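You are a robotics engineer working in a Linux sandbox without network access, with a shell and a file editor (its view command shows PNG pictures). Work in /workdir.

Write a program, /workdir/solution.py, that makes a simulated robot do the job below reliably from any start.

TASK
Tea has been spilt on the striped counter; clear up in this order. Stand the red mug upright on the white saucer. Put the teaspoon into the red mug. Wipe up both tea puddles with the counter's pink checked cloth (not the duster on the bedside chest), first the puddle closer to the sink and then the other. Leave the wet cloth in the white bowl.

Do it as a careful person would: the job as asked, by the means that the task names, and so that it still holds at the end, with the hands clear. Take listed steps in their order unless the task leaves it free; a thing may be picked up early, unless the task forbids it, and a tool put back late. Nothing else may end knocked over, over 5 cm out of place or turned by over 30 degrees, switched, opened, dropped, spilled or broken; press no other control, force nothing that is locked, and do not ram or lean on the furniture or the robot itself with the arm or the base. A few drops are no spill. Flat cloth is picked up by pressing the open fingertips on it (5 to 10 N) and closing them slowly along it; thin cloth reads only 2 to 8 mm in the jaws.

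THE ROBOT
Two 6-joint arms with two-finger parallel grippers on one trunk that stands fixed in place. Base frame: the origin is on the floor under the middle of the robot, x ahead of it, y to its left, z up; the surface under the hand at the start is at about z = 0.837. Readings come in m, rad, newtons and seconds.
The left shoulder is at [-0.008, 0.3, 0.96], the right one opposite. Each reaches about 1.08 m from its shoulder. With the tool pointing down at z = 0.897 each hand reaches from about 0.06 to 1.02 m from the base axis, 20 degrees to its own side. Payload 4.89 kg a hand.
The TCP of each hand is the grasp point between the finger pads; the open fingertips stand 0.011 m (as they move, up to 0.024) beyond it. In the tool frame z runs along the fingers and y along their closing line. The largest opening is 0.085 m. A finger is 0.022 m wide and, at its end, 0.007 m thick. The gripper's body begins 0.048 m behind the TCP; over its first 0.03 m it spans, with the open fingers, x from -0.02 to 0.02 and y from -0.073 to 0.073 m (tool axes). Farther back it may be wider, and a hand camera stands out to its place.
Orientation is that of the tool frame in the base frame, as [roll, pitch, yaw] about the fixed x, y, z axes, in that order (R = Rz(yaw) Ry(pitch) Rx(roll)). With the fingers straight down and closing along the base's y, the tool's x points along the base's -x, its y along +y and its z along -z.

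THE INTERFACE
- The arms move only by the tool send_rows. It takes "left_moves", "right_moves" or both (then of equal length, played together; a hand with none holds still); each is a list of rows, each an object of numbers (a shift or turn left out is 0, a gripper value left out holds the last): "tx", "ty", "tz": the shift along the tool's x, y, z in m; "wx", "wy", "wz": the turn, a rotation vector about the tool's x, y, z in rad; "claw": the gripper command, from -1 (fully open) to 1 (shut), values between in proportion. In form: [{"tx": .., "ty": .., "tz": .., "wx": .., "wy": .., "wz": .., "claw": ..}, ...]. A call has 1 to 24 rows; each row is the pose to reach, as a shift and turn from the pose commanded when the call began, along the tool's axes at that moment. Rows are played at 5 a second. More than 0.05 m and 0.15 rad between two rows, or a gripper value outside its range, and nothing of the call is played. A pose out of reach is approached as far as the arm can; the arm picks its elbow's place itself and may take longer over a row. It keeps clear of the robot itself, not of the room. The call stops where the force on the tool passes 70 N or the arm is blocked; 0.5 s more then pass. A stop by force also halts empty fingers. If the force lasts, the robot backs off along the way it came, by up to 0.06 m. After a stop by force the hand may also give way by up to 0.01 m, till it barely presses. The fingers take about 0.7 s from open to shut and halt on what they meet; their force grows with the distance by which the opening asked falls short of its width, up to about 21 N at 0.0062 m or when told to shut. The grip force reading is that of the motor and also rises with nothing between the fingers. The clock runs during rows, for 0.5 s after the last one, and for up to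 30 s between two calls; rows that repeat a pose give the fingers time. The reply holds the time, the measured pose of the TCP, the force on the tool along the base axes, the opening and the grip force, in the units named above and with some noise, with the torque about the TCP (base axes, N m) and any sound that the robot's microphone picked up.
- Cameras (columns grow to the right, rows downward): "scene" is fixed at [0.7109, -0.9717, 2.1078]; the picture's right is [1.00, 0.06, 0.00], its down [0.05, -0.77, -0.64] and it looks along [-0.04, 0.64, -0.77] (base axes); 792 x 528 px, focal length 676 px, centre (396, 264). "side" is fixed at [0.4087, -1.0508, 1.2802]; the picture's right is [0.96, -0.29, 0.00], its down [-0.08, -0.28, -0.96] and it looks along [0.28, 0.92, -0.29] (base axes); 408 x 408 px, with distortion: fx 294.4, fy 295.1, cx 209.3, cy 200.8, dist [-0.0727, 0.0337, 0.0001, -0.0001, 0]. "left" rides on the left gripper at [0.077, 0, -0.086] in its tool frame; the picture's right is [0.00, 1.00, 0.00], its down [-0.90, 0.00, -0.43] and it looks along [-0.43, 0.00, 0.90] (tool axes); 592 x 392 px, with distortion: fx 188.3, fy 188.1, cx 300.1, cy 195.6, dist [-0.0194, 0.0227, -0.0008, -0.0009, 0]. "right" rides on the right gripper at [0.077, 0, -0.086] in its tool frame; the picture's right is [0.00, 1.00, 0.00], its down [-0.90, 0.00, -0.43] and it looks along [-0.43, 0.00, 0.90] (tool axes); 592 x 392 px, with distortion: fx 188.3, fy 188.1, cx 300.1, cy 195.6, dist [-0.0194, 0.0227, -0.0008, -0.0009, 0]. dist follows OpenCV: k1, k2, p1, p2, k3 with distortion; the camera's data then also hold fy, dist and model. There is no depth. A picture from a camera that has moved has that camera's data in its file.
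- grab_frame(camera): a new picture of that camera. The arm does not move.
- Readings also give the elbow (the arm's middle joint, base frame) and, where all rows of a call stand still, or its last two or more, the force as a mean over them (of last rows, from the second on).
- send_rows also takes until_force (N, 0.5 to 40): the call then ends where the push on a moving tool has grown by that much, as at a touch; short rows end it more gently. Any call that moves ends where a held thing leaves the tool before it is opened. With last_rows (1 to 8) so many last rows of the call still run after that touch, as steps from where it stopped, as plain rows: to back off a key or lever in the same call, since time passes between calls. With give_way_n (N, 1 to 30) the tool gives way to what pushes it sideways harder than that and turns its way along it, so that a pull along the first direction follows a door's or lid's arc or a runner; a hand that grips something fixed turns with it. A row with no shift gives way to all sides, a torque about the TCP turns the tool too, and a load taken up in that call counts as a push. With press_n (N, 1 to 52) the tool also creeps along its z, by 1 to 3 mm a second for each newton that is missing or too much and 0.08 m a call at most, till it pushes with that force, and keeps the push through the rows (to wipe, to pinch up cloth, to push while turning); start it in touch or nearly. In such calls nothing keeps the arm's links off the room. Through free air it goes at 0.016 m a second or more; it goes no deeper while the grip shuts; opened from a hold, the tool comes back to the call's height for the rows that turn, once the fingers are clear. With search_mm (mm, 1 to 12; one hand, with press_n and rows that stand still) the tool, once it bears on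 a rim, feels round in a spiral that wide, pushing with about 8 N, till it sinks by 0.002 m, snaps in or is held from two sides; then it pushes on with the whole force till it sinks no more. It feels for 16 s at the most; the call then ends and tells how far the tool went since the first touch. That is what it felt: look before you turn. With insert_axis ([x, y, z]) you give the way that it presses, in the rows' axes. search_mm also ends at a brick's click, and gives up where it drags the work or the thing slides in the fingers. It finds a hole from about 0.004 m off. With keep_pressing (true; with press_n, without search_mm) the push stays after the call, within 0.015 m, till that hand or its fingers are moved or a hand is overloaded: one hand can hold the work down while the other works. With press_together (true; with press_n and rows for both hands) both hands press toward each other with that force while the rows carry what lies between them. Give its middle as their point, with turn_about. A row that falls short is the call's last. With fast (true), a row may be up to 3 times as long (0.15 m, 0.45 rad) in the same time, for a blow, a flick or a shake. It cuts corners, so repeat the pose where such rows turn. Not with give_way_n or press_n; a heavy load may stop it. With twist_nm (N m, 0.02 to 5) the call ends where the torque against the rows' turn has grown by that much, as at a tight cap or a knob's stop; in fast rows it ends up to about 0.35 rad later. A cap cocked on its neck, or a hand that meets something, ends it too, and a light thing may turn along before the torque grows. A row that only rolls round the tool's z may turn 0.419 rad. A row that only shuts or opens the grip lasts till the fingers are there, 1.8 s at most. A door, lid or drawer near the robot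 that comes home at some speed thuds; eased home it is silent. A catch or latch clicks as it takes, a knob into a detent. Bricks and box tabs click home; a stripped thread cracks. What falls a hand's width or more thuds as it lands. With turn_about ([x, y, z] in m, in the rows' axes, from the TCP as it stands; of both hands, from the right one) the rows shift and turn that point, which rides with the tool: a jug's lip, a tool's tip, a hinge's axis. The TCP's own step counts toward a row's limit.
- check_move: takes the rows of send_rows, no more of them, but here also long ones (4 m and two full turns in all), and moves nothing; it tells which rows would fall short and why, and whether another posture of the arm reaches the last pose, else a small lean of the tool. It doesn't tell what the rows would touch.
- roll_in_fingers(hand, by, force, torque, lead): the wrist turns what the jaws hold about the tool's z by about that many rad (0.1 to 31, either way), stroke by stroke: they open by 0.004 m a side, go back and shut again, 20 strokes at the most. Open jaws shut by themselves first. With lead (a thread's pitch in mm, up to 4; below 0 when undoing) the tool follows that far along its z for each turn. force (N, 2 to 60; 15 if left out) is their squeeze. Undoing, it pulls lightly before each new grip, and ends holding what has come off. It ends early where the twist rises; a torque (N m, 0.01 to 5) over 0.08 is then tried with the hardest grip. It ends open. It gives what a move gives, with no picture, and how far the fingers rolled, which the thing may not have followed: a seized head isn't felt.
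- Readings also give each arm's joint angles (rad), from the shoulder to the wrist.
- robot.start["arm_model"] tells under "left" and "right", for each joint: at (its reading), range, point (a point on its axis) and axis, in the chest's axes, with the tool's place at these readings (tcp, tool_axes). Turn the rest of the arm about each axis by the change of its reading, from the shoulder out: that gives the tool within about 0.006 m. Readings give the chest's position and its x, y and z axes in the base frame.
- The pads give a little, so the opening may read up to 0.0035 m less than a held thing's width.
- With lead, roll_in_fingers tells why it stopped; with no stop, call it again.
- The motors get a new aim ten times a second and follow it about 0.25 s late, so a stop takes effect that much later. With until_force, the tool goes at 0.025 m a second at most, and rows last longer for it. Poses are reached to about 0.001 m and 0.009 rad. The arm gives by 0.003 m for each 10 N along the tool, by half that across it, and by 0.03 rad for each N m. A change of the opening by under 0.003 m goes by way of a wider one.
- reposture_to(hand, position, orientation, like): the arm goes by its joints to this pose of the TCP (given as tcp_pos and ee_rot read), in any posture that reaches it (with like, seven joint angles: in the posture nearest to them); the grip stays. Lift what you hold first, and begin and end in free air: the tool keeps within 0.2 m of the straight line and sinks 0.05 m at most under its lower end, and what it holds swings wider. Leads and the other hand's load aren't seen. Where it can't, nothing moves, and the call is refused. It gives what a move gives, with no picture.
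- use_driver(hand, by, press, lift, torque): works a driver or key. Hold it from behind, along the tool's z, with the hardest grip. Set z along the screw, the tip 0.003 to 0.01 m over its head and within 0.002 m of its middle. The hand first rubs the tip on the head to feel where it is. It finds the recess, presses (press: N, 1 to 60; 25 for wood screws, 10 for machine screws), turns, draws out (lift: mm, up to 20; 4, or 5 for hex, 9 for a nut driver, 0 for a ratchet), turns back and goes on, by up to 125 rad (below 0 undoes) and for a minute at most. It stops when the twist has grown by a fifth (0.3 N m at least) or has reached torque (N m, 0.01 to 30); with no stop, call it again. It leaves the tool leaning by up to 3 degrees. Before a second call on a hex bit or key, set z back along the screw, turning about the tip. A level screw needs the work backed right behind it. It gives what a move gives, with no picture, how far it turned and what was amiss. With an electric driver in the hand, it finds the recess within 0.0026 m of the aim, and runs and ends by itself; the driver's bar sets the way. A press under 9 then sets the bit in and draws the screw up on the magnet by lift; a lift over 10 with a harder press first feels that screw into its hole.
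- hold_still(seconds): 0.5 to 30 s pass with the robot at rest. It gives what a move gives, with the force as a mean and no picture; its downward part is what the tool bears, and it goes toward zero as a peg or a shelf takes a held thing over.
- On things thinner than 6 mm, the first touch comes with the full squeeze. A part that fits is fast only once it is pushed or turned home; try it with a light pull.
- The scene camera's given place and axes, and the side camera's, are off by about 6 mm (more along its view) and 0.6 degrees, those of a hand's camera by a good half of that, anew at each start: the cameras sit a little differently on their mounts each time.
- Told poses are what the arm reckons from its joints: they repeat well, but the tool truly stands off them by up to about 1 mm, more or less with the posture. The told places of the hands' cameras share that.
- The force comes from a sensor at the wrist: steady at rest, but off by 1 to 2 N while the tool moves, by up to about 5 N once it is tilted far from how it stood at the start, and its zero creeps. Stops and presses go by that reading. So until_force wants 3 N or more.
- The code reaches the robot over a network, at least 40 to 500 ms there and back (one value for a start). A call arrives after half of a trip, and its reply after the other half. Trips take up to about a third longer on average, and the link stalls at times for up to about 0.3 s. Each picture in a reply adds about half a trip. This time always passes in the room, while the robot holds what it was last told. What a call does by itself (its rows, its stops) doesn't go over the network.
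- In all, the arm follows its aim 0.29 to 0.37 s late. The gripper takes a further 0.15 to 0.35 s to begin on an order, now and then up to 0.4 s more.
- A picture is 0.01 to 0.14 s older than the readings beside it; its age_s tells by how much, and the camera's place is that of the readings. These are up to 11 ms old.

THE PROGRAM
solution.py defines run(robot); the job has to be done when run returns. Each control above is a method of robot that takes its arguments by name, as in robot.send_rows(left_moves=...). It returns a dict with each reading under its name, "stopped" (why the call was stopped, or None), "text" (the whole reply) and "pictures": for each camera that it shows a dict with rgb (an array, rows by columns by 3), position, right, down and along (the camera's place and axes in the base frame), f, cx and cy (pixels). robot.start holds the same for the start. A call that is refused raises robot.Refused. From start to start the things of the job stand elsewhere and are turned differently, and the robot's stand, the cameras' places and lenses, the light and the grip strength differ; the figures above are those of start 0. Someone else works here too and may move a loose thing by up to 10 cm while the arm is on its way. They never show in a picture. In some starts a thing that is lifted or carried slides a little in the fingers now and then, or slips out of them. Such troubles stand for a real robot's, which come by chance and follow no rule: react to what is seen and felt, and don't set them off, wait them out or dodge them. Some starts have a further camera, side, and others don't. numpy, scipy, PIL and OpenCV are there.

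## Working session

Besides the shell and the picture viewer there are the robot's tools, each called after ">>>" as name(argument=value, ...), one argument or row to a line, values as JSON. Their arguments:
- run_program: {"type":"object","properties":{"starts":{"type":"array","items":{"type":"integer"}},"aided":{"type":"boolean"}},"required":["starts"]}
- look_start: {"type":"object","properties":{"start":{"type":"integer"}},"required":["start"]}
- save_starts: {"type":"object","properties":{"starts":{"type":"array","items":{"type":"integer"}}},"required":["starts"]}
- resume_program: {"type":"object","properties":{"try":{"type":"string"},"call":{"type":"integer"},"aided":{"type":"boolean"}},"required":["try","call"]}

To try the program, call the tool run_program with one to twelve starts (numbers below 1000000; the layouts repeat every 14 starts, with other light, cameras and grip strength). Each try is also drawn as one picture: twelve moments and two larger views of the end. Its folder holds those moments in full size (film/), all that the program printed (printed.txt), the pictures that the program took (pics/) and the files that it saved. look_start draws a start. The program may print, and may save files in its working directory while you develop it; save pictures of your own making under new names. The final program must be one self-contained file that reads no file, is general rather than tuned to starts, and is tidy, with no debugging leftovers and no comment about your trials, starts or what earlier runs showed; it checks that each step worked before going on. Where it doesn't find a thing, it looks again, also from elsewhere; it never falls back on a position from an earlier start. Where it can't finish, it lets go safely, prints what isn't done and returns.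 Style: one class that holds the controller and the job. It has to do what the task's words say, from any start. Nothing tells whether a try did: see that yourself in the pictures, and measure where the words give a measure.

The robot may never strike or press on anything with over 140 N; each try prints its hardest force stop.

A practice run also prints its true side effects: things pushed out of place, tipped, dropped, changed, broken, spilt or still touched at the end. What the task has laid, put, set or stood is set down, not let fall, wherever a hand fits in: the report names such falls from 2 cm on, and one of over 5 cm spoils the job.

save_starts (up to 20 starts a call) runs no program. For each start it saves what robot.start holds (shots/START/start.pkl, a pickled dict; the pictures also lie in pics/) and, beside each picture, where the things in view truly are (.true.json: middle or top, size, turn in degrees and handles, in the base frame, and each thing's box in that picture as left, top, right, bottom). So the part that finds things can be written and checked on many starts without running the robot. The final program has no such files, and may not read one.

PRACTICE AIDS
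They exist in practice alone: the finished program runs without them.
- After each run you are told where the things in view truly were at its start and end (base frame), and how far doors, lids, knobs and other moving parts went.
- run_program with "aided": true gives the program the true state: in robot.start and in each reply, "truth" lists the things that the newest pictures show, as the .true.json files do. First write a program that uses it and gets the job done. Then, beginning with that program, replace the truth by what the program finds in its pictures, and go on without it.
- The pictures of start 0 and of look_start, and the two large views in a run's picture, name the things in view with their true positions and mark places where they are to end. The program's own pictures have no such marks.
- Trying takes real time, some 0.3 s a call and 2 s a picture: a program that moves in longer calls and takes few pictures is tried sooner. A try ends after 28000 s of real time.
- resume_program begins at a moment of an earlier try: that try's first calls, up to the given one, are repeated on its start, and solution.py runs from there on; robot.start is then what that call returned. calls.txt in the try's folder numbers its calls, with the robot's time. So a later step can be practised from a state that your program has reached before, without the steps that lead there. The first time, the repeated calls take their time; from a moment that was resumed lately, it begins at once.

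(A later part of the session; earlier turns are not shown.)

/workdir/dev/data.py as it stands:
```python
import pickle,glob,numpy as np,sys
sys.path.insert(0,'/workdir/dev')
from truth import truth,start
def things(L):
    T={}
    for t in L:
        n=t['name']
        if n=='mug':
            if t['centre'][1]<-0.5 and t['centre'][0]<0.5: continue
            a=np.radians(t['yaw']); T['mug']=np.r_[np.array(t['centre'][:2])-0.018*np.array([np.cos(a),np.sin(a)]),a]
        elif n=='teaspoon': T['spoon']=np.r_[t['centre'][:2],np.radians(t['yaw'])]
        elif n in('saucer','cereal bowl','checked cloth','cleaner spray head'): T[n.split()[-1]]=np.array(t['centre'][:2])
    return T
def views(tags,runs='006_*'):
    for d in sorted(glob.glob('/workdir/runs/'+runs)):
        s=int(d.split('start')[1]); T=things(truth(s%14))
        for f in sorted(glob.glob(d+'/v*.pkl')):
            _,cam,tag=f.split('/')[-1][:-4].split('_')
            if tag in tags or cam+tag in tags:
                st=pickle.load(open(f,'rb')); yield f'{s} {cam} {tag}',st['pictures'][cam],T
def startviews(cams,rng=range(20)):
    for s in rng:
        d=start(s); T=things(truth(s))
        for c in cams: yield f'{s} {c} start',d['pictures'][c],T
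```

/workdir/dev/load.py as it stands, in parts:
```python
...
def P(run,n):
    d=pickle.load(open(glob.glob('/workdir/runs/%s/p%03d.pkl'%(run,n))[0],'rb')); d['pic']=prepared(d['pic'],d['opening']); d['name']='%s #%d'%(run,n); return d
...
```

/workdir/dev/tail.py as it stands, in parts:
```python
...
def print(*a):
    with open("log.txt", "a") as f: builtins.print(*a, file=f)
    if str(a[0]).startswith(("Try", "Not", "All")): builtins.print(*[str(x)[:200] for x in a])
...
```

```bash
cd /workdir && sed -n 260,480p src/d_job.py; cat dev/tail.py dev/inject.py dev/lg.sh dev/ed.py dev/load.py
```

```text
    def mug_is_on(self, hand):
        pic = self.view(hand, at_height(self.where("saucer"), 0.05), 0.7, 0.26, 0.0)
        self.find("saucer", [pic], self.seen["saucer"], 0.12)
        return self.find("mug", [pic], self.seen["saucer"], 0.05) and norm(self.middle("mug") - self.seen["saucer"]) < 0.014

    def mug_onto_saucer(self):
        hand = "right"
        self.let_go()
        saucer = self.locate(hand, "saucer")
        if norm(self.locate(hand, "mug")[:2] - saucer) < 0.014:
            return
        pose = poses_at(at_height((0, 0), SAUCER_WELL + MUG_HEIGHT / 2), self.take_mug(hand, saucer), self.pose(hand)[4])
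        pose[:3] -= from_tool(pose, self.load[hand][0, :3])
        self.carry_over(hand, "saucer", SAUCER_HEIGHT, raised(pose, 0.032))
        require(self.holds(hand), "the mug has slipped out")
        require(self.touch(hand, raised(self.pose(hand), -0.038), 3), "the saucer is not under the mug")
        self.release(hand, 0.04)
        self.seen["mug"] = np.append(self.seen["saucer"], (0, SAUCER_WELL))
        require(self.mug_is_on(hand), "the mug is not seen on the saucer")

    # ------------------------------------------------------------------------------ the spoon

    def spoon_plan(self, hand, spoon, mug):
        """Cost and poses for viewing the spoon, taking it by its neck and tipping it bowl down into the mug."""
        yaw, lean, pitch, end_yaw = combinations(spoon[2] + np.pi * np.arange(-3, 3), np.arange(0.1, 0.85, 0.1),
                                                 (1.1, 1.25), np.arange(-3.6, 3.7, 0.2))
        way = np.sign(np.cos(yaw - spoon[2]))
        overs = poses_at(at_height(spoon, 0.075) + (0.06 + 0.02 * way)[:, None] * heading(yaw), yaw, 0.15 * way - 0.15)
        # A hand that ends nearly level cannot dip into the mug, so it holds the spoon farther back.
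        neck = at_height(spoon, 0.0) - np.outer(0.003 + 0.05 * np.maximum(pitch - lean - 0.6, 0), heading(spoon[2]))
        tip = at_height(spoon, 0.009) + SPOON_LENGTH / 2 * heading(spoon[2])
        grasps = poses_at(neck, yaw, way * lean)
        grasps[:, :3] -= from_tool(grasps, np.outer(way, [0.011, 0, 0]) + [0, 0, fingertip_reach(0.0)])
        floor = at_height(mug, SAUCER_WELL + MUG_FLOOR) + 0.014 * way[:, None] * heading(end_yaw)
        ends = poses_at(floor, end_yaw, way * (lean - pitch))
        ends[:, :3] -= from_tool(ends, ((tip - grasps[:, :3])[:, None] @ tool_axes(grasps))[:, 0])
        strain = np.maximum(self.strain(hand, between(grasps, overs, raised(grasps, 0.15), steps=3)),
                            self.strain(hand, between(ends, raised(ends, 0.11), steps=2), ("mug",)))
        cost = np.abs(lean - 0.7) - 2 * pitch + 0.5 * (way > 0) + 0.1 * np.abs(end_yaw - yaw) + 2 * strain ** 2
        best = np.argmin(np.where(strain < 1, cost, np.inf))
        return (cost[best] if strain[best] < 1 else np.inf), overs[best], grasps[best], ends[best]

    def take_spoon(self):
        """Lifts the spoon; gives the hand that has it and that hand's pose for leaving it in the mug."""
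        spoon = self.where("spoon")
        for _ in range(4):
            plans = {hand: self.spoon_plan(hand, spoon, self.seen["mug"]) for hand in SIDE}
            hand = min(SIDE, key=lambda hand: plans[hand][0] + 0.3 * norm(self.pose(hand)[:2] - spoon[:2]))
            cost, over, grasp, end = plans[hand]
            if np.isinf(cost):
                del self.seen["spoon"]
                raise RuntimeError("the spoon is out of reach")
            self.travel(hand, over, lowest=over[2], opening=0.035, wait=1)
            shift = self.find_under(hand, "spoon", 0.11)
            spoon = self.seen["spoon"]
            if norm(shift[:2]) < 0.015 and abs(wrap(shift[2])) < 0.2:
                break
        else:
            raise RuntimeError("the views of the spoon do not agree")
        grasp[:2] += shift[:2]
        self.move(hand, raised(grasp, 0.03), raised(grasp, 0.015), speed=0.12)
        require(self.touch(hand, raised(grasp, -0.008), 3), "the fingers did not reach the counter")
        self.move(hand, raised(self.pose(hand), 0.002))
        length = np.outer(np.linspace(0.5, -0.5, 6), [SPOON_LENGTH, 0, 0]) + 0.009 * UP
        self.take(hand, "spoon", balls(lying_spoon(spoon[None], length)[0], 0.014))
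        require(self.opening(hand) < 0.015, "the fingers did not close on the spoon's neck")
        self.move(hand, raised(self.pose(hand), 0.035), speed=0.06)
        require(self.holds(hand), "the spoon did not come up with the fingers")
        return hand, end

    def spoon_is_in(self):
        """True once the inside of the mug looks different from how it did at the first call."""
        if self.empty_mug is None:
            self.empty_mug = self.view("right", at_height(self.seen["mug"], 0.08), 0.2, 0.22, 0.0), self.pose("right")
            return False
        before, pose = self.empty_mug
        self.travel("right", pose, opening=FULL_OPENING, wait=1)
        share = change_in_mug(before, self.look("right"), self.seen["mug"])
        print("SHARE", share)
        return share > 0.012

    def spoon_into_mug(self):
        self.let_go()
        if self.spoon_is_in():
            return
        hand, end = self.take_spoon()
        mug, pose = self.middle("mug"), self.pose(hand)
        beside = poses_at(at_height(mug + 0.21 * unit(pose[:2] - mug), pose[2] - COUNTER_Z), end[3], pose[4])
        self.travel(hand, beside, lowest=pose[2], speed=0.15)
        along = unit(from_tool(end, self.load[hand][0, :3] - self.load[hand][-1, :3]) * [1, 1, 0])
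        above = raised(end, 0.11) - np.append(0.01 * along, (0, 0))
        self.move(hand, raised(beside, 1.04 - beside[2]), above, speed=0.15, wait=1)
        if self.find("mug", [self.look(hand)], mug, 0.13) and norm(self.middle("mug") - mug) > 0.005:
            shift = np.append(self.middle("mug") - mug, (0, 0, 0))
            self.move(hand, above + shift, speed=0.1)
            end += shift
        require(self.holds(hand), "the spoon has slipped out")
        self.touch(hand, end, 3)
        require(self.pose(hand)[2] < end[2] + 0.03, "the spoon met the mug's rim")
        self.release(hand, 0.022, 0.09)
        require(self.spoon_is_in(), "the spoon is not seen in the mug")

    # ------------------------------------------------------------------------------ the cloth

    def take_cloth(self, hand):
        """Pinches the cloth up near its middle, where there is counter and not sink under it."""
        if self.holds(hand):
            return
        self.let_go()
        for _ in range(4):
            cloth = self.locate(hand, "cloth")
            spot = cloth[np.argmin(norm(cloth - cloth.mean(0)) + 3 * np.maximum(0.04 - self.from_sink(cloth), 0))]
            yaw, lean = combinations(np.arange(-1.6, 1.7, 0.2), (0.0, 0.1, 0.2))
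            grasps = poses_at(at_height(spot, 0.02), yaw, lean)
            grasp = grasps[easiest(self.strain(hand, grasps[:, None]), np.abs(yaw) + 5 * lean, "the cloth")]
            self.travel(hand, raised(grasp, 0.07), opening=FULL_OPENING)
            pic = self.look(hand)
            under = at_height(cloth[norm(cloth - spot) < 0.04], 0.015)
            if pink(sample(blur(pic["whole_tone"], 3.0), project(pic, under))).mean() > 0.7:
                break
        else:
            raise RuntimeError("the cloth is no longer under the hand")
        require(self.touch(hand, raised(grasp, -0.02), 6), "the fingers did not reach the cloth")
        self.move(hand, opening=np.linspace(0.08, 0, 20), wait=20, press_n=8)
        closing = heading(grasp[3] + np.pi / 2)[:2]
        gathered = cloth[::25] - 0.3 * np.outer((cloth[::25] - spot) @ closing, closing)
        self.take(hand, "cloth", balls(at_height(gathered, 0.01), 0.012))
        self.move(hand, raised(self.pose(hand), 0.045), speed=0.08)
        require(self.holds(hand), "the cloth did not come up with the fingers")

    def strokes(self, hand, wet):
        """Poses that rub the cloth to and fro over these points, clear of what stands near."""
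        pattern = np.array([[-1, 1], [-1, -1], [1, -1], [1, 1], [0, 1.25], [0, -1.25]])
        plans = []
        for yaw, lean in itertools.product(np.arange(-2.4, 1.7, 0.2), (0.0, 0.1, 0.2, 0.3)):
            axes = np.array([heading(yaw), heading(yaw + np.pi / 2)])[:, :2]
            low, high = np.percentile(wet @ axes.T, (0, 100), axis=0)
            corners = pattern * np.maximum((high - low) / 2 + [-0.025, 0.01], [0.005, 0.03]) + (low + high) / 2
            poses = poses_at(at_height(corners @ axes, 0.035), yaw, lean)
            poses[:, :2] -= from_tool(poses, self.load[hand][:, :3].mean(0) * [0.7, 0.7, 0])[:, :2]
            plans.append(poses)
        plans = np.array(plans)
        room = gaps(placed(plans, self.load[hand]), self.obstacles(hand)).min(1)
        cost = 0.3 * np.abs(plans[:, 0, 3] - self.pose(hand)[3]) + 4 * plans[:, 0, 4] + 40 * np.maximum(0.015 - room, 0)
        return plans[easiest(self.strain(hand, plans), cost, "the puddle")]

    def wipe(self, order):
        """Wipes the puddle nearest the sink (0) or the other (1) until no tea shows there."""
        hand = "left"
        wet = puddle = sorted(self.where("puddles"), key=lambda points: self.from_sink(points).mean())[order]
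        self.take_cloth(hand)
        for rounds in range(6):
            strokes = self.strokes(hand, wet)
            self.travel(hand, raised(strokes[0], 0.02), lowest=0.91)
            require(self.touch(hand, raised(strokes[0], -0.02), 4), "the cloth did not reach the counter")
            strokes[:, 2] = self.pose(hand)[2]
            self.move(hand, *strokes[1:], speed=0.08, press_n=8)
            wet = tea_left(self.look_beside(hand, at_height(puddle.mean(0), 0.0)), puddle)
            print("LEFT", len(wet), len(puddle))
            require(self.holds(hand), "the cloth has slipped out")
            if len(wet) < (0.005 + 0.005 * rounds) * len(puddle):
                return
        raise RuntimeError("tea is still showing")

    def cloth_into_bowl(self):
        hand = "left"
        self.where("bowl")
        self.take_cloth(hand)
        pose = poses_at(at_height((0, 0), BOWL_HEIGHT + 0.06), self.pose(hand)[3], 0.0)
        pose[:2] -= from_tool(pose, self.load[hand][:, :3].mean(0))[:2]
        self.carry_over(hand, "bowl", BOWL_HEIGHT, pose)
        self.touch(hand, raised(self.pose(hand), -0.08), 4)
        self.release(hand, 0.06, 0.09)
        pic = self.view(hand, at_height(self.seen["bowl"], 0.05), 0.0, 0.27, pose[3])
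        require(cloth_in_bowl(pic, self.seen["bowl"]), "the cloth is not seen in the bowl")

    # ------------------------------------------------------------------------------ the whole job

    def look_over(self):
        self.survey("saucer", "mug", "spoon", "bowl", "cloth", "sink", "puddles")
        self.where("sink")

    def withdraw(self):
        self.let_go()
        for hand in SIDE:
            self.rest(hand)

    def attempt(self, what, step):
        for _ in range(6):
            try:
                step()
                return True
            except (RuntimeError, self.robot.Refused) as trouble:
                print(f"Trying to {what}: {trouble}")
        return False

    def run(self):
        steps = [("look over the counter", self.look_over),
                 ("stand the mug on the saucer", self.mug_onto_saucer),
                 ("put the spoon into the mug", self.spoon_into_mug),
                 ("wipe the puddle nearer the sink", lambda: self.wipe(0)),
                 ("wipe the other puddle", lambda: self.wipe(1)),
                 ("leave the cloth in the bowl", self.cloth_into_bowl),
                 ("see the mug still on the saucer", lambda: self.mug_is_on("right") or self.mug_onto_saucer())]
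        while steps and self.attempt(*steps[0]):
            steps.pop(0)
        self.attempt("take the hands away", self.withdraw)
        print("Not done: " + "; ".join(what for what, _ in steps) if steps else "All done.")


def run(robot):
    TeaCleanup(robot).run()


# ---- development logging
np.set_printoptions(suppress=True, precision=4, linewidth=200)
import builtins
def print(*a):
    with open("log.txt", "a") as f: builtins.print(*a, file=f)
    if str(a[0]).startswith(("Try", "Not", "All")): builtins.print(*[str(x)[:200] for x in a])
def _wrap():
    import sys, time
    K = TeaCleanup
    play, find, look = K.play, K.find, K.look
    last = {}
    def note(s, st):
        for t in st.get("truth", []) or []:
            n = t["name"]
            if n in ("mug", "saucer", "teaspoon", "cereal bowl", "checked cloth") and not (n == "mug" and t["centre"][1] < -0.5 and t["centre"][0] < 0.5):
                v = (t["centre"], t.get("yaw"), t.get("tilt"))
                if n not in last or norm(np.subtract(v[0], last[n][0])) > 0.0015: print("      TRUE", n, *v)
                last[n] = v
    def p(s, hand, poses, opening=None, **kw):
        f = sys._getframe(1); names = []
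        while f and f.f_code.co_name not in ("attempt", "run"): names.append(f.f_code.co_name); f = f.f_back
        try: return play(s, hand, poses, opening, **kw)
        finally:
            s.n = getattr(s, "n", 0) + (len(poses) + 23) // 24
            st = s.state
            print("#%d %.1f" % (s.n, st["clock"]), hand[0], "<".join(n for n in names[:4] if n not in ("move","play")), s.pose(hand), "err %.1f" % (1000 * norm(s.pose(hand)[:3] - poses[-1][:3])), "F", st[hand + "_force"], "T", st[hand + "_torque"], "o", st[hand + "_opening"], st[hand + "_grip_force"], kw or "", (st["stopped"] or "")[:150].replace("the force on the tool changed by as much as was asked", "touch"))
    def f(s, name, pics, near, within):
        ok = find(s, name, pics, near, within); v = s.seen.get(name) if ok else None
        e = ""
        if ok and name == "puddles": v = [(q.mean(0), len(q)) for q in v]
        elif ok and name != "sink":
            t = last.get({"spoon": "teaspoon", "bowl": "cereal bowl", "cloth": "checked cloth"}.get(name, name))
            if t:
                c = np.array(t[0][:2]) - (0.018 * heading(np.radians(t[1]))[:2] if name == "mug" else 0)
                e = "ERR %s" % np.round(1000 * (s.middle(name) - c), 1)
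                if name in ("mug", "spoon"): e += " %.0f deg" % np.degrees(wrap(v[2] - np.radians(t[1])))
            if name == "cloth": v = (v.mean(0), len(v))
        print("   find", name, v, e)
        return ok
    def l(s, hand):
        if not hasattr(s, "_g"):
            s._g = s.robot.grab_frame
        r = s._g(camera=hand); s.n = getattr(s, "n", 0) + 1
        print("#%d look" % s.n, hand); note(s, r)
        return remounted(prepared(r["pictures"][hand], s.opening(hand)), s.mount.get(hand, np.zeros(6)))
    def l2(s, hand):
        import pickle
        pic = l(s, hand)
        pickle.dump(dict(pic={k: v for k, v in pic.items() if "tone" not in k}, opening=s.opening(hand), pose=s.pose(hand), hand=hand, seen=dict(s.seen), load=s.load[hand], true=dict(last), mount=dict(s.mount), bottles=s.bottles,
                         by=[sys._getframe(k).f_code.co_name for k in (1, 2, 3)]), open("p%03d.pkl" % s.n, "wb"))
        return pic
    K.play, K.find, K.look = p, f, l2
_wrap()
def _inject():
    import sys
    K = TeaCleanup; run0, play0 = K.run, K.play
    MUGX = [958, 888, 818, 1028, 982, 865, 838, 939, 963, 824, 987, 835, 759, 689]
    PLAN = {0: ("mug", "carry_over", 0.5), 5: ("mug", "carry_over", 0.84), 6: ("spoon", "spoon_into_mug", 0.33), 7: ("spoon", "spoon_into_mug", 0.75),
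            8: ("mug", "saucer", (-0.08, 0.03)), 10: ("mug", "carry_over", 0.92),
            1: ("cloth", "wipe", 0.5), 2: ("cloth", "look_beside", 0.9), 3: ("cloth", "carry_over", 0.5), 4: ("cloth", "carry_over", 0.8),
            11: ("cloth", "bowl", (-0.07, 0.04)), 12: ("cloth", "cloth", (-0.05, -0.05))}
    def run(s):
        x = [t["centre"][0] for t in s.robot.start["truth"] if t["name"] == "mug" and t["centre"][0] > 0.6][0]
        s.plan = PLAN[int(np.argmin(np.abs(np.array(MUGX) - 1000 * x)))]; print("Trying", s.plan)
        if s.plan[0] == "cloth": s.mug_onto_saucer = s.spoon_into_mug = lambda: None; s.mug_is_on = lambda h: True
        else: s.wipe = lambda k: None; s.cloth_into_bowl = lambda: None
        if s.plan[0] == "mug": s.spoon_into_mug = lambda: None
        if s.plan[1] in ("carry_over", "bowl", "cloth"): s.wipe = lambda k: None
        if s.plan[1] in ("saucer", "bowl"):
            c = s.carry_over
            def co(h, d, *a):
                if s.plan: s.seen[d] = s.seen[d] + s.plan[2]; s.plan = None
                c(h, d, *a)
            s.carry_over = co
        if s.plan[1] == "cloth":
            l = s.locate
            def lo(h, n):
                l(h, n)
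                if s.plan: s.seen[n] = s.seen[n] + s.plan[2]; s.plan = None
                return s.seen[n]
            s.locate = lo
        run0(s)
    def play(s, hand, poses, opening=None, **kw):
        names = [sys._getframe(k).f_code.co_name for k in (2, 3)]
        if s.plan and s.holds(hand) and s.taken[hand][0] == s.plan[0] and (names[0] == s.plan[1] if s.plan[0] == "spoon" else names == ["travel", s.plan[1]]):
            way = np.cumsum(norm(np.diff(poses[:, :3], axis=0, prepend=s.pose(hand)[None, :3]))); n = int(np.argmin(np.abs(way / way[-1] - s.plan[2]))) + 1; s.plan = None
            play0(s, hand, poses[:n]); play0(s, hand, poses[n - 1:n], s.opening(hand) + 0.03); play0(s, hand, poses[n - 1:n], 0.0)
            raise RuntimeError("injected slip")
        return play0(s, hand, poses, opening, **kw)
    K.run, K.play = run, play
_inject()
#!/bin/bash
# lg.sh run from to : compact log
awk -v a=${2:-0} -v b=${3:-999} '/^#/{n=substr($1,2)+0} n>=a&&n<=b' /workdir/runs/$1/log.txt | sed -E 's/ T \[[^]]*\]//; s/ err [0-9.]+//; s/; the commanded.*//; s/([0-9]\.[0-9]{3})[0-9]/\1/g; s/ +/ /g; s/stopped in row/row/' | cut -c1-${W:-170}
import re
def sub(path,old,new,count=1):
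    s=open(path).read()
    assert old in s,(path,old[:60])
    assert count!=1 or s.count(old)==1,(s.count(old),old[:60])
    open(path,'w').write(s.replace(old,new))
def func(path,name,new):
    """replace a top-level function or a method"""
    s=open(path).read()
    m=re.search(r'^( *)def %s\('%name,s,re.M); assert m,name
    ind=m.group(1)
    e=re.search(r'\n\n+(?= {0,%d}\S)'%len(ind),s[m.start():])
    end=m.start()+e.start() if e else len(s.rstrip('\n'))
    open(path,'w').write(s[:m.start()]+new.strip('\n')+s[end:])
V='/workdir/src/b_vision.py'; H='/workdir/src/a_head.py'; J='/workdir/src/d_job.py'; C='/workdir/src/c_things.py'
import sys,glob,pickle,time; sys.path.insert(0,'/workdir/dev')
from data import *; from sheet import sheet
exec(open('/workdir/src/a_head.py').read()+open('/workdir/src/b_vision.py').read()+''.join(open(f).read() for f in glob.glob('/workdir/src/c_*.py')))
np.set_printoptions(suppress=True,precision=3,linewidth=200)
import os; DBG=0
CAL=pickle.load(open('/workdir/dev/cal.pkl','rb')) if os.path.exists('/workdir/dev/cal.pkl') else {}
def prep(name,p,cal=True):
    s,cam,tag=name.split()
    pic=prepared(p,{'mughover':0.04,'spoonhover':0.035}.get(tag,0.085))
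    return remounted(pic,CAL[int(s),cam]) if cal and (int(s),cam) in CAL else pic
def P(run,n):
    d=pickle.load(open(glob.glob('/workdir/runs/%s/p%03d.pkl'%(run,n))[0],'rb')); d['pic']=prepared(d['pic'],d['opening']); d['name']='%s #%d'%(run,n); return d
def allP(runs,by=None):
    for f in sorted(sum([glob.glob('/workdir/runs/%s/p*.pkl'%r) for r in runs.split()],[])):
        d=pickle.load(open(f,'rb'))
        if by is None or by(d):
            d['pic']=prepared(d['pic'],d['opening']); d['name']='%s #%d'%(f.split('/')[-2].replace('_start','/'),int(f[-7:-4])); yield d
def tr(d,name):
    t=d['true'].get({"spoon": "teaspoon", "bowl": "cereal bowl", "cloth": "checked cloth"}.get(name, name))
    if t is None: return None
    a=np.radians(t[1] or 0); return np.r_[np.array(t[0][:2])-(0.018*heading(a)[:2] if name=='mug' else 0),a,t[0][2]]
```

```bash
cd /workdir && ls runs | tail -14; ls runs/014_start32 | head -30; dev/lg.sh 014_start33 25 75
```

```text
013_start26
013_start4
014_start28
014_start29
014_start30
014_start31
014_start32
014_start33
014_start34
014_start35
014_start36
014_start38
014_start39
014_start40
calls.txt
film
film.png
log.txt
p003.pkl
p005.pkl
p007.pkl
p009.pkl
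p011.pkl
p014.pkl
p016.pkl
p018.pkl
p020.pkl
p022.pkl
p025.pkl
p027.pkl
p038.pkl
p040.pkl
p042.pkl
p044.pkl
p046.pkl
p048.pkl
p050.pkl
p052.pkl
p055.pkl
p057.pkl
p059.pkl
p061.pkl
p063.pkl
p066.pkl
#25 51.1 r travel<view [ 0.790 -0.211 1.041 -0.001 0.451 ] F [0.4, 0.5, 1.3] o 0.085 0.1 
#26 look right
 find mug [ 0.850 -0.210 -0.069 0. ] ERR [ 2.8 -0.7] 7 deg
#27 54.1 r travel<take_mug [ 0.850 -0.247 0.985 0.000 -0.003 ] F [0.3, -0.3, 0.4] o 0.04 0.1 
#28 look right
 find mug [ 0.848 -0.210 -0.209 0. ] ERR [ 1.1 -0.5] -1 deg
#29 55.3 r take_mug<mug_onto_saucer [ 0.850 -0.248 0.966 0.000 0.003 ] F [0.3, 0.4, -0.2] o 0.04 0.0 
#30 57.6 r touch<take_mug [ 0.849 -0.248 0.925 -0.000 -0.002 ] F [0.0, 0.0, 0.5] o 0.04 0.0 {'until_force': 4} 
#31 59.4 r take<take_mug [ 0.849 -0.248 0.926 0.000 0.002 ] F [-0.9, -0.9, 2.9] o 0.006 23.6 
#32 60.9 r take_mug<mug_onto_saucer [ 0.850 -0.248 0.965 0.000 -0. ] F [-0.1, -0.1, -3.4] o 0.006 23.8 
#33 64.0 r travel<carry_over [ 0.541 -0.330 0.968 -0.001 -0.004 ] F [0.6, -0.1, -2.5] o 0.006 24.0 
#34 65.6 r travel<carry_over [ 0.541 -0.329 0.967 -0.001 0.003 ] F [-0.2, -0.5, 0.5] o 0.035 0.1 
#35 67.2 r travel<carry_over [ 0.541 -0.329 0.967 -0.001 0.003 ] F [-0.1, 0.1, 0.5] o 0.0 18.7 
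Trying to stand the mug on the saucer: injected slip
#36 69.5 r release<let_go [ 0.541 -0.329 0.966 -0.001 -0.005 ] F [0.2, -0.3, 0.6] o 0.04 0.0 
#37 71.0 r release<let_go [ 0.541 -0.329 1.037 -0.001 -0.003 ] F [-0.1, -0.2, 0.0] o 0.04 0.0 
#38 73.0 r travel<view [ 0.481 -0.307 1.031 0.005 0.051 ] F [0.4, 0.7, 0.4] o 0.085 0.0 
#39 look right
 TRUE mug [0.572, -0.301, 0.886] -21.0 8
 TRUE saucer [0.49, -0.305, 0.859] 133.0 25
 find saucer None 
#40 75.9 r travel<view [ 0.483 -0.309 1.032 0.996 0.051 ] F [0.3, 0.5, 0.5] o 0.085 0.1 
#41 look right
 find saucer None 
#42 79.7 r travel<view [ 0.482 -0.304 1.032 -0.600 0.052 ] F [-0.2, 0.4, 0.8] o 0.085 0.0 
#43 look right
 find saucer None 
#44 82.7 r rest<travel [ 0.451 -0.620 1.249 0.005 -0.002 ] F [0.7, 1.1, 0.5] o 0.085 0.0 
#45 83.8 l travel<survey [ 0.480 0.370 1.230 0.001 -0.045 ] F [0.5, 0.2, 0.2] o 0.085 0.1 
#46 look left
#47 85.7 l travel<survey [ 0.58 0.399 1.199 -0.000 0.397 ] F [1.4, 0.5, -0.8] o 0.085 0.1 
#48 look left
#49 88.3 l travel<survey [0.68 0.090 1.14 0.001 0.101 ] F [0.9, 0.2, -0.1] o 0.085 0.0 
#50 look left
#51 90.3 l travel<survey [ 0.529 0.189 1.080 0.001 -0.251 ] F [0.4, 0.0, 0.6] o 0.085 0.0 
#52 look left
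#53 94.2 l travel<survey [ 0.450 0.050 1.059 -1.804 -0.101 ] F [0.6, -0.6, 0.3] o 0.085 0.0 
#54 look left
#55 98.0 l rest<travel [ 0.478 0.370 1.230 0.001 -0.047 ] F [0.7, -0.3, 0.2] o 0.085 0.1 
#56 99.1 r travel<survey [ 0.450 -0.619 1.250 0.003 -0.003 ] F [0.8, 0.1, -0.4] o 0.085 0.1 
#57 look right
#58 102.0 r travel<survey [ 0.521 -0.25 1.221 -0.003 -0.099 ] F [0.2, -0.4, 0.1] o 0.085 0.1 
#59 look right
#60 104.0 r travel<survey [ 0.640 -0.150 1.200 -0.006 0.452 ] F [0.4, 0.9, 0.8] o 0.085 0.1 
#61 look right
#62 106.3 r travel<survey [ 0.529 0.019 1.079 0.003 -0.251 ] F [0.4, -1.0, -0.6] o 0.085 0.2 
#63 look right
#64 110.1 r travel<survey [ 0.449 0.149 1.060 1.802 -0.101 ] F [0.1, -0.5, 0.7] o 0.085 0.0 
#65 look right
 find saucer [0.455 0.418] ERR [-34.2 723.4]
#66 116.2 r travel<view [0.377 0.402 1.015 0.200 0.45 ] F [0.6, 0.7, 1.2] o 0.085 0.1 
#67 look right
 find saucer None 
#68 118.9 r travel<view [0.413 0.351 1.015 0.998 0.45 ] F [0.2, 0.9, -0.8] o 0.085 0.1 
#69 look right
 find saucer None 
#70 121.5 r travel<view [0.377 0.402 1.014 0.203 0.445 ] F [0.0, 1.2, 1.7] o 0.085 0.1 
#71 look right
 find saucer None 
Trying to stand the mug on the saucer: no close sight of the saucer
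#73 128.4 r rest<travel [ 0.45 -0.619 1.250 -0.003 -0. ] F [0.6, 0.3, -0.2] o 0.085 0.1 
#74 129.5 l travel<survey [ 0.479 0.37 1.230 0.001 -0.047 ] F [0.2, -0.3, -0.3] o 0.085 0.1 
#75 look left
```

```bash
cd /workdir && dev/lg.sh 014_start32 25 62; echo ------; dev/lg.sh 014_start35 42 130
```

```text
#25 look left
 find cloth (array([0.609, 0.313]), 1858) ERR [-2.4 0.4]
#26 54.9 l travel<take_cloth [ 0.609 0.312 0.927 0.001 -0. ] F [0.4, 0.2, 0.5] o 0.085 0.0 
#27 look left
#28 59.1 l touch<take_cloth [ 0.609 0.313 0.855 -0.006 0.001 ] F [0.6, 0.4, 3.1] o 0.085 0.3 {'until_force': 6} row 12 (left hand): touch
#29 65.1 l take_cloth<cloth_into_bowl [ 0.609 0.312 0.868 -0.005 0.001 ] F [-0.6, -0.7, 7.5] o 0.018 37.1 {'press_n': 8} 
#30 66.3 l take<take_cloth [ 0.609 0.312 0.868 -0.005 0.001 ] F [-0.8, -0.7, 7.6] o 0.018 36.8 
#31 67.7 l take_cloth<cloth_into_bowl [ 0.609 0.313 0.91 -0.003 -0. ] F [0.2, -0.5, -0.9] o 0.018 36.9 
#32 70.4 l travel<carry_over [ 0.404 0.317 0.964 -0.003 -0. ] F [0.9, -0.1, -0.6] o 0.018 37.0 
#33 72.0 l travel<carry_over [ 0.405 0.317 0.965 -0.003 -0. ] F [0.6, -0.1, 0.7] o 0.048 0.0 
#34 73.7 l travel<carry_over [ 0.405 0.316 0.964 -0.003 -0.002 ] F [1.0, 1.2, 0.0] o 0.0 29.1 
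Trying to leave the cloth in the bowl: injected slip
#35 76.1 l release<let_go [ 0.405 0.316 0.964 -0.003 -0.002 ] F [1.0, 1.0, 0.1] o 0.04 0.0 
#36 77.7 l release<let_go [ 0.405 0.316 1.034 -0.003 -0. ] F [0.0, 0.1, 0.7] o 0.04 0.1 
#37 79.6 l travel<view [ 0.400 0.317 1.032 -0.003 0.049 ] F [0.2, 0.5, -0.1] o 0.084 0.1 
#38 look left
 TRUE checked cloth [0.401, 0.319, 0.894] None None
 find cloth None 
#39 82.4 l travel<view [ 0.401 0.320 1.032 -0.994 0.047 ] F [0.7, 0.3, 0.0] o 0.084 0.0 
#40 look left
 find cloth None 
#41 86.3 l travel<view [0.402 0.314 1.031 0.594 0.049 ] F [0.0, -0.3, 0.3] o 0.084 0.0 
#42 look left
 find cloth None 
#43 88.5 l travel<survey [ 0.479 0.371 1.229 0.006 -0.049 ] F [0.6, -0.6, -0.3] o 0.084 0.0 
#44 look left
#45 90.5 l travel<survey [ 0.58 0.398 1.200 -0.003 0.398 ] F [1.1, 0.3, 0.0] o 0.084 0.1 
#46 look left
#47 93.3 l travel<survey [0.680 0.09 1.139 0.000 0.099 ] F [0.2, 0.0, 0.1] o 0.084 0.1 
#48 look left
#49 95.5 l travel<survey [ 0.530 0.190 1.079 0.001 -0.242 ] F [0.5, -0.4, -0.1] o 0.084 0.0 
#50 look left
#51 99.6 l travel<survey [ 0.45 0.050 1.060 -1.800 -0.098 ] F [0.6, 0.5, -0.2] o 0.084 0.1 
#52 look left
#53 103.3 l rest<travel [ 0.479 0.369 1.230 0.001 -0.051 ] F [0.5, 0.4, 0.0] o 0.084 0.0 
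#54 104.5 r travel<survey [ 0.449 -0.620 1.249 -0.003 0.003 ] F [1.0, 0.8, 0.2] o 0.085 0.0 
#55 look right
#56 107.6 r travel<survey [ 0.518 -0.248 1.219 0.008 -0.105 ] F [0.9, 0.2, 0.0] o 0.085 0.0 
#57 look right
#58 109.8 r travel<survey [ 0.640 -0.151 1.201 -0.000 0.451 ] F [-0.9, 0.1, 0.8] o 0.085 0.1 
#59 look right
#60 112.2 r travel<survey [ 0.531 0.020 1.079 -0.004 -0.248 ] F [1.2, 0.5, -0.2] o 0.085 0.1 
#61 look right
#62 116.2 r travel<survey [ 0.450 0.150 1.060 1.799 -0.101 ] F [0.4, 0.7, 0.3] o 0.085 0.0 
------
#42 look right
#43 82.3 r travel<take_spoon [ 0.477 0.073 0.911 0.416 -0.305 ] F [0.4, -0.7, -0.9] o 0.034 0.1 
#44 look right
 TRUE teaspoon [0.506, 0.045, 0.844] -156.0 11
 find spoon None 
#45 84.0 r find_under<take_spoon [ 0.477 0.073 0.961 0.416 -0.303 ] F [0.3, -0.2, -1.4] o 0.034 0.0 
#46 look right
 TRUE teaspoon [0.523, 0.043, 0.844] -155.0 5
 find spoon None 
#47 85.7 r find_under<take_spoon [ 0.477 0.073 1.011 0.416 -0.303 ] F [0.5, -0.3, -1.0] o 0.034 0.1 
#48 look right
 find spoon None 
Trying to put the spoon into the mug: the spoon is no longer under the hand
#49 88.7 r travel<spoon_is_in [ 0.607 -0.295 1.042 0.008 -0.054 ] F [-0.2, 0.1, -0.2] o 0.085 0.1 
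#50 look right
SHARE 0.00283406113537118
#51 91.8 r rest<travel [ 0.448 -0.620 1.248 -0.001 0.003 ] F [0.1, -0.3, -0.4] o 0.085 0.1 
#52 93.0 l travel<survey [ 0.479 0.370 1.229 0.004 -0.052 ] F [-0.3, 0.1, -0.3] o 0.085 0.1 
#53 look left
#54 94.9 l travel<survey [ 0.580 0.399 1.200 -0.001 0.402 ] F [0.1, -0.2, -0.2] o 0.085 0.0 
#55 look left
#56 97.6 l travel<survey [0.679 0.089 1.138 0.001 0.096 ] F [-0.2, -0.4, 0.1] o 0.085 0.0 
#57 look left
#58 99.7 l travel<survey [ 0.530 0.191 1.079 -0.003 -0.246 ] F [-0.3, -0.5, 0.9] o 0.085 0.1 
#59 look left
#60 103.6 l travel<survey [ 0.450 0.049 1.059 -1.797 -0.101 ] F [0.1, -0.2, 0.2] o 0.085 0.1 
#61 look left
#62 107.5 l rest<travel [ 0.480 0.370 1.230 -0.001 -0.052 ] F [-0.1, -0.2, 0.2] o 0.085 0.0 
#63 108.6 r travel<survey [ 0.449 -0.620 1.249 -0.003 0.002 ] F [0.0, -0.3, -0.5] o 0.085 0.1 
#64 look right
#65 111.5 r travel<survey [ 0.518 -0.249 1.219 -0.000 -0.099 ] F [0.3, -0.7, -0.6] o 0.085 0.1 
#66 look right
#67 113.6 r travel<survey [ 0.639 -0.150 1.199 0.007 0.448 ] F [-0.4, -0.3, -0.4] o 0.085 0.1 
#68 look right
#69 115.8 r travel<survey [ 0.530 0.020 1.08 -0.005 -0.248 ] F [0.3, -0.6, -0.4] o 0.085 0.1 
#70 look right
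#71 119.7 r travel<survey [ 0.450 0.149 1.060 1.800 -0.098 ] F [0.2, -0.5, -0.4] o 0.085 0.1 
#72 look right
 find spoon [0.522 0.043 3.570] ERR [-0.5 -0. ] -0 deg
#73 130.0 r travel<take_spoon [ 0.558 0.060 0.912 0.429 -0.299 ] F [0.1, -0.2, -1.0] o 0.035 0.0 
#74 look right
 find spoon [0.523 0.043 3.560] ERR [-0. 0.5] -1 deg
#75 132.0 r take_spoon<spoon_into_mug [ 0.532 0.047 0.877 0.430 -0.6 ] F [-0.1, -0.7, -1.1] o 0.035 0.1 
#76 133.6 r touch<take_spoon [ 0.532 0.048 0.861 0.430 -0.6 ] F [-0.1, -0.6, 1.1] o 0.035 0.0 {'until_force': 3} row 3 (right hand): touch
#77 134.6 r take_spoon<spoon_into_mug [ 0.532 0.048 0.864 0.430 -0.6 ] F [0.0, -0.4, -1.1] o 0.035 0.0 
#78 136.3 r take<take_spoon [ 0.532 0.048 0.864 0.430 -0.599 ] F [-0.5, -0.3, -1.2] o 0.006 33.7 
#79 137.7 r take_spoon<spoon_into_mug [ 0.531 0.047 0.899 0.430 -0.599 ] F [0.5, 0.0, -1.6] o 0.006 34.1 
#80 139.4 r travel<spoon_into_mug [ 0.550 -0.088 0.898 0.400 -0.6 ] F [-0.1, 0.0, -0.9] o 0.006 34.1 
#81 142.4 r spoon_into_mug [ 0.569 -0.211 1.043 0.397 0.15 ] F [-0.3, -0.2, -0.8] o 0.006 33.3 
#82 144.0 r spoon_into_mug [ 0.569 -0.211 1.043 0.395 0.152 ] F [-0.3, -0.8, -0.2] o 0.036 0.0 
#83 145.6 r spoon_into_mug [ 0.570 -0.211 1.043 0.404 0.152 ] F [-0.5, -0.3, -0.4] o 0.0 28.8 
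Trying to put the spoon into the mug: injected slip
#84 147.9 r release<let_go [ 0.570 -0.211 1.043 0.406 0.149 ] F [-0.1, -0.7, -0.8] o 0.04 0.0 
#85 149.4 r release<let_go [ 0.570 -0.211 1.112 0.404 0.152 ] F [-0.2, -0.1, -1.2] o 0.04 0.0 
#86 151.2 r travel<spoon_is_in [ 0.607 -0.295 1.042 0.005 -0.051 ] F [-0.3, -0.1, -1.0] o 0.085 0.1 
#87 look right
 TRUE teaspoon [0.66, -0.152, 0.845] -169.0 176
SHARE 0.0
Trying to put the spoon into the mug: the spoon is out of reach
#88 153.2 r travel<spoon_is_in [ 0.607 -0.294 1.043 -0.000 -0.049 ] F [-0.1, 0.2, -0.7] o 0.085 0.0 
#89 look right
SHARE 0.0
#90 156.3 r rest<travel [ 0.450 -0.620 1.250 0.003 -0.002 ] F [0.4, -0.1, -0.4] o 0.085 0.1 
#91 157.4 l travel<survey [ 0.480 0.369 1.230 -0.003 -0.052 ] F [-0.4, -0.5, 0.0] o 0.085 0.0 
#92 look left
#93 159.4 l travel<survey [0.58 0.26 1.200 0.003 0.401 ] F [0.3, 0.2, -0.1] o 0.085 0.1 
#94 look left
#95 162.1 l travel<survey [ 0.680 -0.050 1.139 0.003 0.099 ] F [-0.3, -0.2, -0.1] o 0.085 0.1 
#96 look left
#97 164.2 l travel<survey [ 0.530 0.050 1.080 -0.001 -0.25 ] F [-0.2, -0.2, 0.2] o 0.085 0.1 
#98 look left
#99 168.1 l travel<survey [ 0.450 -0.089 1.059 -1.802 -0.106 ] F [-0.3, 0.0, 0.4] o 0.085 0.0 
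#100 look left
#101 171.9 l rest<travel [ 0.479 0.370 1.229 0.001 -0.049 ] F [-0.3, -0.1, 0.2] o 0.085 0.0 
#102 173.1 r travel<survey [ 0.449 -0.619 1.249 0.001 0.002 ] F [0.3, -0.3, -0.6] o 0.085 0.1 
#103 look right
#104 175.4 r travel<survey [ 0.520 -0.390 1.219 0.000 -0.099 ] F [0.3, -1.0, -0.5] o 0.085 0.1 
#105 look right
#106 177.4 r travel<survey [ 0.640 -0.290 1.2 -0.002 0.45 ] F [-0.4, -0.4, -0.6] o 0.085 0.1 
#107 look right
#108 179.7 r travel<survey [ 0.53 -0.120 1.079 -0.002 -0.251 ] F [0.6, 0.1, -1.0] o 0.085 0.0 
#109 look right
#110 183.6 r travel<survey [ 0.449 0.010 1.060 1.804 -0.098 ] F [-0.4, -0.5, -0.9] o 0.085 0.0 
#111 look right
 find spoon [ 0.658 -0.149 3.256] ERR [-1.5 2.5] -4 deg
#112 194.0 r travel<take_spoon [ 0.697 -0.145 0.911 0.113 -0.302 ] F [0.3, -0.3, -1.3] o 0.034 0.0 
#113 look right
 find spoon [ 0.66 -0.144 3.488] ERR [-0. 7.5] 9 deg
#114 196.6 r travel<take_spoon [ 0.697 -0.131 0.912 0.347 -0.305 ] F [0.6, -1.0, -0.9] o 0.034 0.2 
#115 look right
 find spoon [ 0.662 -0.145 3.428] ERR [2.5 7. ] 5 deg
#116 198.4 r take_spoon<spoon_into_mug [ 0.674 -0.140 0.878 0.345 -0.492 ] F [0.2, -0.1, -0.9] o 0.034 0.0 
#117 200.1 r touch<take_spoon [ 0.674 -0.140 0.862 0.345 -0.504 ] F [0.0, -0.4, -0.2] o 0.034 0.1 {'until_force': 3} row 3 (right hand): touch
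#118 201.0 r take_spoon<spoon_into_mug [ 0.674 -0.140 0.864 0.344 -0.503 ] F [0.0, -0.4, -1.2] o 0.034 0.1 
#119 202.2 r take<take_spoon [ 0.674 -0.140 0.864 0.344 -0.503 ] F [0.4, -0.6, -1.3] o 0.006 34.5 
#120 203.5 r take_spoon<spoon_into_mug [ 0.674 -0.140 0.899 0.344 -0.503 ] F [-0.2, -0.4, -1.3] o 0.006 33.9 
#121 204.8 r travel<spoon_into_mug [ 0.688 -0.116 0.899 0.602 -0.504 ] F [0.1, -0.8, -1.4] o 0.006 34.4 
#122 208.7 r spoon_into_mug [ 0.583 -0.293 1.047 0.596 0.756 ] F [-0.8, 0.6, -0.4] o 0.006 35.3 
#123 look right
 TRUE teaspoon [0.595, -0.286, 1.025] -145.0 105
 find mug [ 0.577 -0.290 0.628 0.009 ] ERR [-1. 0.8] -175 deg
#124 214.4 r touch<spoon_into_mug [ 0.574 -0.298 0.940 0.603 0.75 ] F [-0.6, 0.0, 0.7] o 0.006 34.2 {'until_force': 3} row 14 (right hand): touch
#125 216.9 r release<spoon_into_mug [ 0.574 -0.298 0.940 0.603 0.75 ] F [-0.9, 0.4, -0.2] o 0.022 0.1 
#126 218.6 r release<spoon_into_mug [ 0.574 -0.298 1.030 0.603 0.749 ] F [-0.8, 0.8, -0.6] o 0.022 0.0 
#127 221.2 r travel<spoon_is_in [ 0.607 -0.295 1.043 -0.000 -0.052 ] F [0.3, -0.3, -1.7] o 0.085 0.0 
#128 look right
 TRUE teaspoon [0.598, -0.282, 0.913] -145.0 119
SHARE 0.1701759201497192
#129 223.1 r travel<view [ 0.516 -0.295 1.042 0.001 0.455 ] F [0.1, -0.3, -0.6] o 0.085 0.1 
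#130 look right
 find saucer [ 0.578 -0.295] ERR [1.3 0.9]
 find mug [ 0.578 -0.290 -2.583 0.009 ] ERR [0.3 1. ] 1 deg
```

```bash
cd /workdir/dev && cat sheet.py && cat > t_q.py <<'E'
from load import *
from PIL import Image
ims=[]
for run,n in (('014_start35',44),('014_start35',46),('014_start35',48),('014_start32',38),('014_start33',39),('014_start33',41)):
    d=P(run,n); ims.append(np.asarray(d['pic']['rgb'],np.uint8))
    if run.endswith('35'): print(d['seen'].keys())
Image.fromarray(np.vstack([np.hstack(ims[:3]),np.hstack(ims[3:])])).save('/tmp/q.png')
print(P('014_start35',42)['seen']['spoon'])
E
python3 t_q.py; cd ..; dev/lg.sh 014_start38 33 120 | grep -v survey | grep -v "look "
```

```text
import sys
from PIL import Image, ImageDraw
def sheet(files,out,cols=3,scale=1.0,labels=None):
    ims=[Image.open(f).convert('RGB') if isinstance(f,str) else Image.fromarray(f) for f in files]
    w,h=int(max(i.width for i in ims)*scale),int(max(i.height for i in ims)*scale)
    S=Image.new('RGB',(w*cols,h*((len(ims)+cols-1)//cols)))
    for k,i in enumerate(ims):
        i=i.resize((int(i.width*scale),int(i.height*scale)),Image.LANCZOS)
        ImageDraw.Draw(i).text((3,3),str(labels[k]) if labels else (files[k] if isinstance(files[k],str) else str(k)),fill=(0,255,255))
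        S.paste(i,((k%cols)*w,(k//cols)*h))
    S.save(out)
if __name__=='__main__':
    sheet(sys.argv[4:],sys.argv[1],int(sys.argv[2]),float(sys.argv[3]))
dict_keys(['saucer', 'bowl', 'cloth', 'sink', 'puddles', 'mug'])
dict_keys(['saucer', 'bowl', 'cloth', 'sink', 'puddles', 'mug'])
dict_keys(['saucer', 'bowl', 'cloth', 'sink', 'puddles', 'mug'])
[0.441 0.057 3.56 ]
#33 67.3 r travel<carry_over [ 0.501 -0.263 0.967 0.000 0.297 ] F [0.7, -0.3, -4.2] o 0.007 29.9 
#34 68.9 r travel<carry_over [ 0.500 -0.262 0.967 0.000 0.297 ] F [0.3, -0.5, -0.8] o 0.036 0.0 
#35 70.7 r travel<carry_over [ 0.501 -0.261 0.966 0.000 0.302 ] F [-0.1, -0.9, -0.4] o 0.0 24.1 
Trying to stand the mug on the saucer: injected slip
#36 73.0 r release<let_go [ 0.501 -0.261 0.966 0.001 0.297 ] F [-0.2, -0.8, -0.6] o 0.04 0.1 
#37 74.6 r release<let_go [ 0.501 -0.261 1.037 0.001 0.297 ] F [0.5, -0.7, -0.7] o 0.04 0.0 
#38 76.6 r travel<view [ 0.470 -0.294 1.032 0.003 0.049 ] F [-0.3, 0.1, -0.1] o 0.085 0.1 
 TRUE mug [0.498, -0.284, 0.893] 38.0 4
 find saucer None 
#40 79.4 r travel<view [ 0.471 -0.298 1.032 0.998 0.049 ] F [-0.1, 0.2, 0.0] o 0.085 0.0 
 find saucer [ 0.473 -0.295] ERR [-0.1 -2.1]
#42 83.1 r travel<view [ 0.448 -0.276 1.041 -0.399 0.452 ] F [-0.5, -0.9, -0.7] o 0.085 0.1 
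 find mug [ 0.489 -0.298 0.698 0.009 ] ERR [ 5.4 -3.7] 2 deg
#44 86.3 r travel<take_mug [ 0.487 -0.336 0.994 0.000 -0.002 ] F [-0.2, 0.2, 0.2] o 0.040 0.1 
 find mug [ 0.479 -0.294 0.628 0.009 ] ERR [-4.2 0.2] -2 deg
#46 89.0 r travel<take_mug [ 0.48 -0.333 0.995 0.000 -0.002 ] F [0.0, 0.2, 0.0] o 0.040 0.1 
 find mug None 
#48 90.5 r find_under<take_mug [ 0.479 -0.332 1.045 -0.000 0.004 ] F [0.2, 0.0, -0.4] o 0.040 0.1 
 find mug None 
#50 92.0 r find_under<take_mug [ 0.480 -0.333 1.095 0.000 -0.002 ] F [-0.2, 0.1, -0.5] o 0.040 0.1 
 find mug None 
Trying to stand the mug on the saucer: the mug is no longer under the hand
#52 94.3 r travel<view [ 0.469 -0.294 1.032 -0.000 0.049 ] F [-0.3, -0.6, 0.0] o 0.085 0.0 
 find saucer None 
#54 97.1 r travel<view [ 0.472 -0.299 1.031 0.999 0.051 ] F [-0.3, -0.1, -0.2] o 0.085 0.2 
 find saucer [ 0.473 -0.294] ERR [-0.1 -1.9]
#56 100.2 r rest<travel [ 0.448 -0.619 1.250 -0.001 0.002 ] F [-0.3, 0.4, -1.1] o 0.085 0.0 
#67 115.4 l rest<travel [ 0.479 0.369 1.230 0.003 -0.047 ] F [-0.2, -0.2, 0.0] o 0.085 0.0 
 find mug [ 0.480 -0.294 0.558 0.009 ] ERR [-3. 0.8] -6 deg
#78 133.3 r travel<view [ 0.43 -0.26 1.040 -0.602 0.443 ] F [-0.8, -0.3, -0.8] o 0.085 0.1 
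 find mug [ 0.479 -0.294 0.558 0.009 ] ERR [-4.3 0.7] -6 deg
#80 134.7 r travel<view [ 0.423 -0.260 1.042 -0.600 0.45 ] F [-0.2, -0.5, -0.5] o 0.085 0.1 
 find saucer [ 0.474 -0.295] ERR [ 0.7 -2.2]
 find mug [ 0.488 -0.298 0.628 0.009 ] ERR [ 4.5 -3. ] -2 deg
#82 138.2 r rest<withdraw [ 0.451 -0.619 1.252 -0.001 0.002 ] F [-0.4, -0.1, -0.4] o 0.085 0.0 
All done.
```

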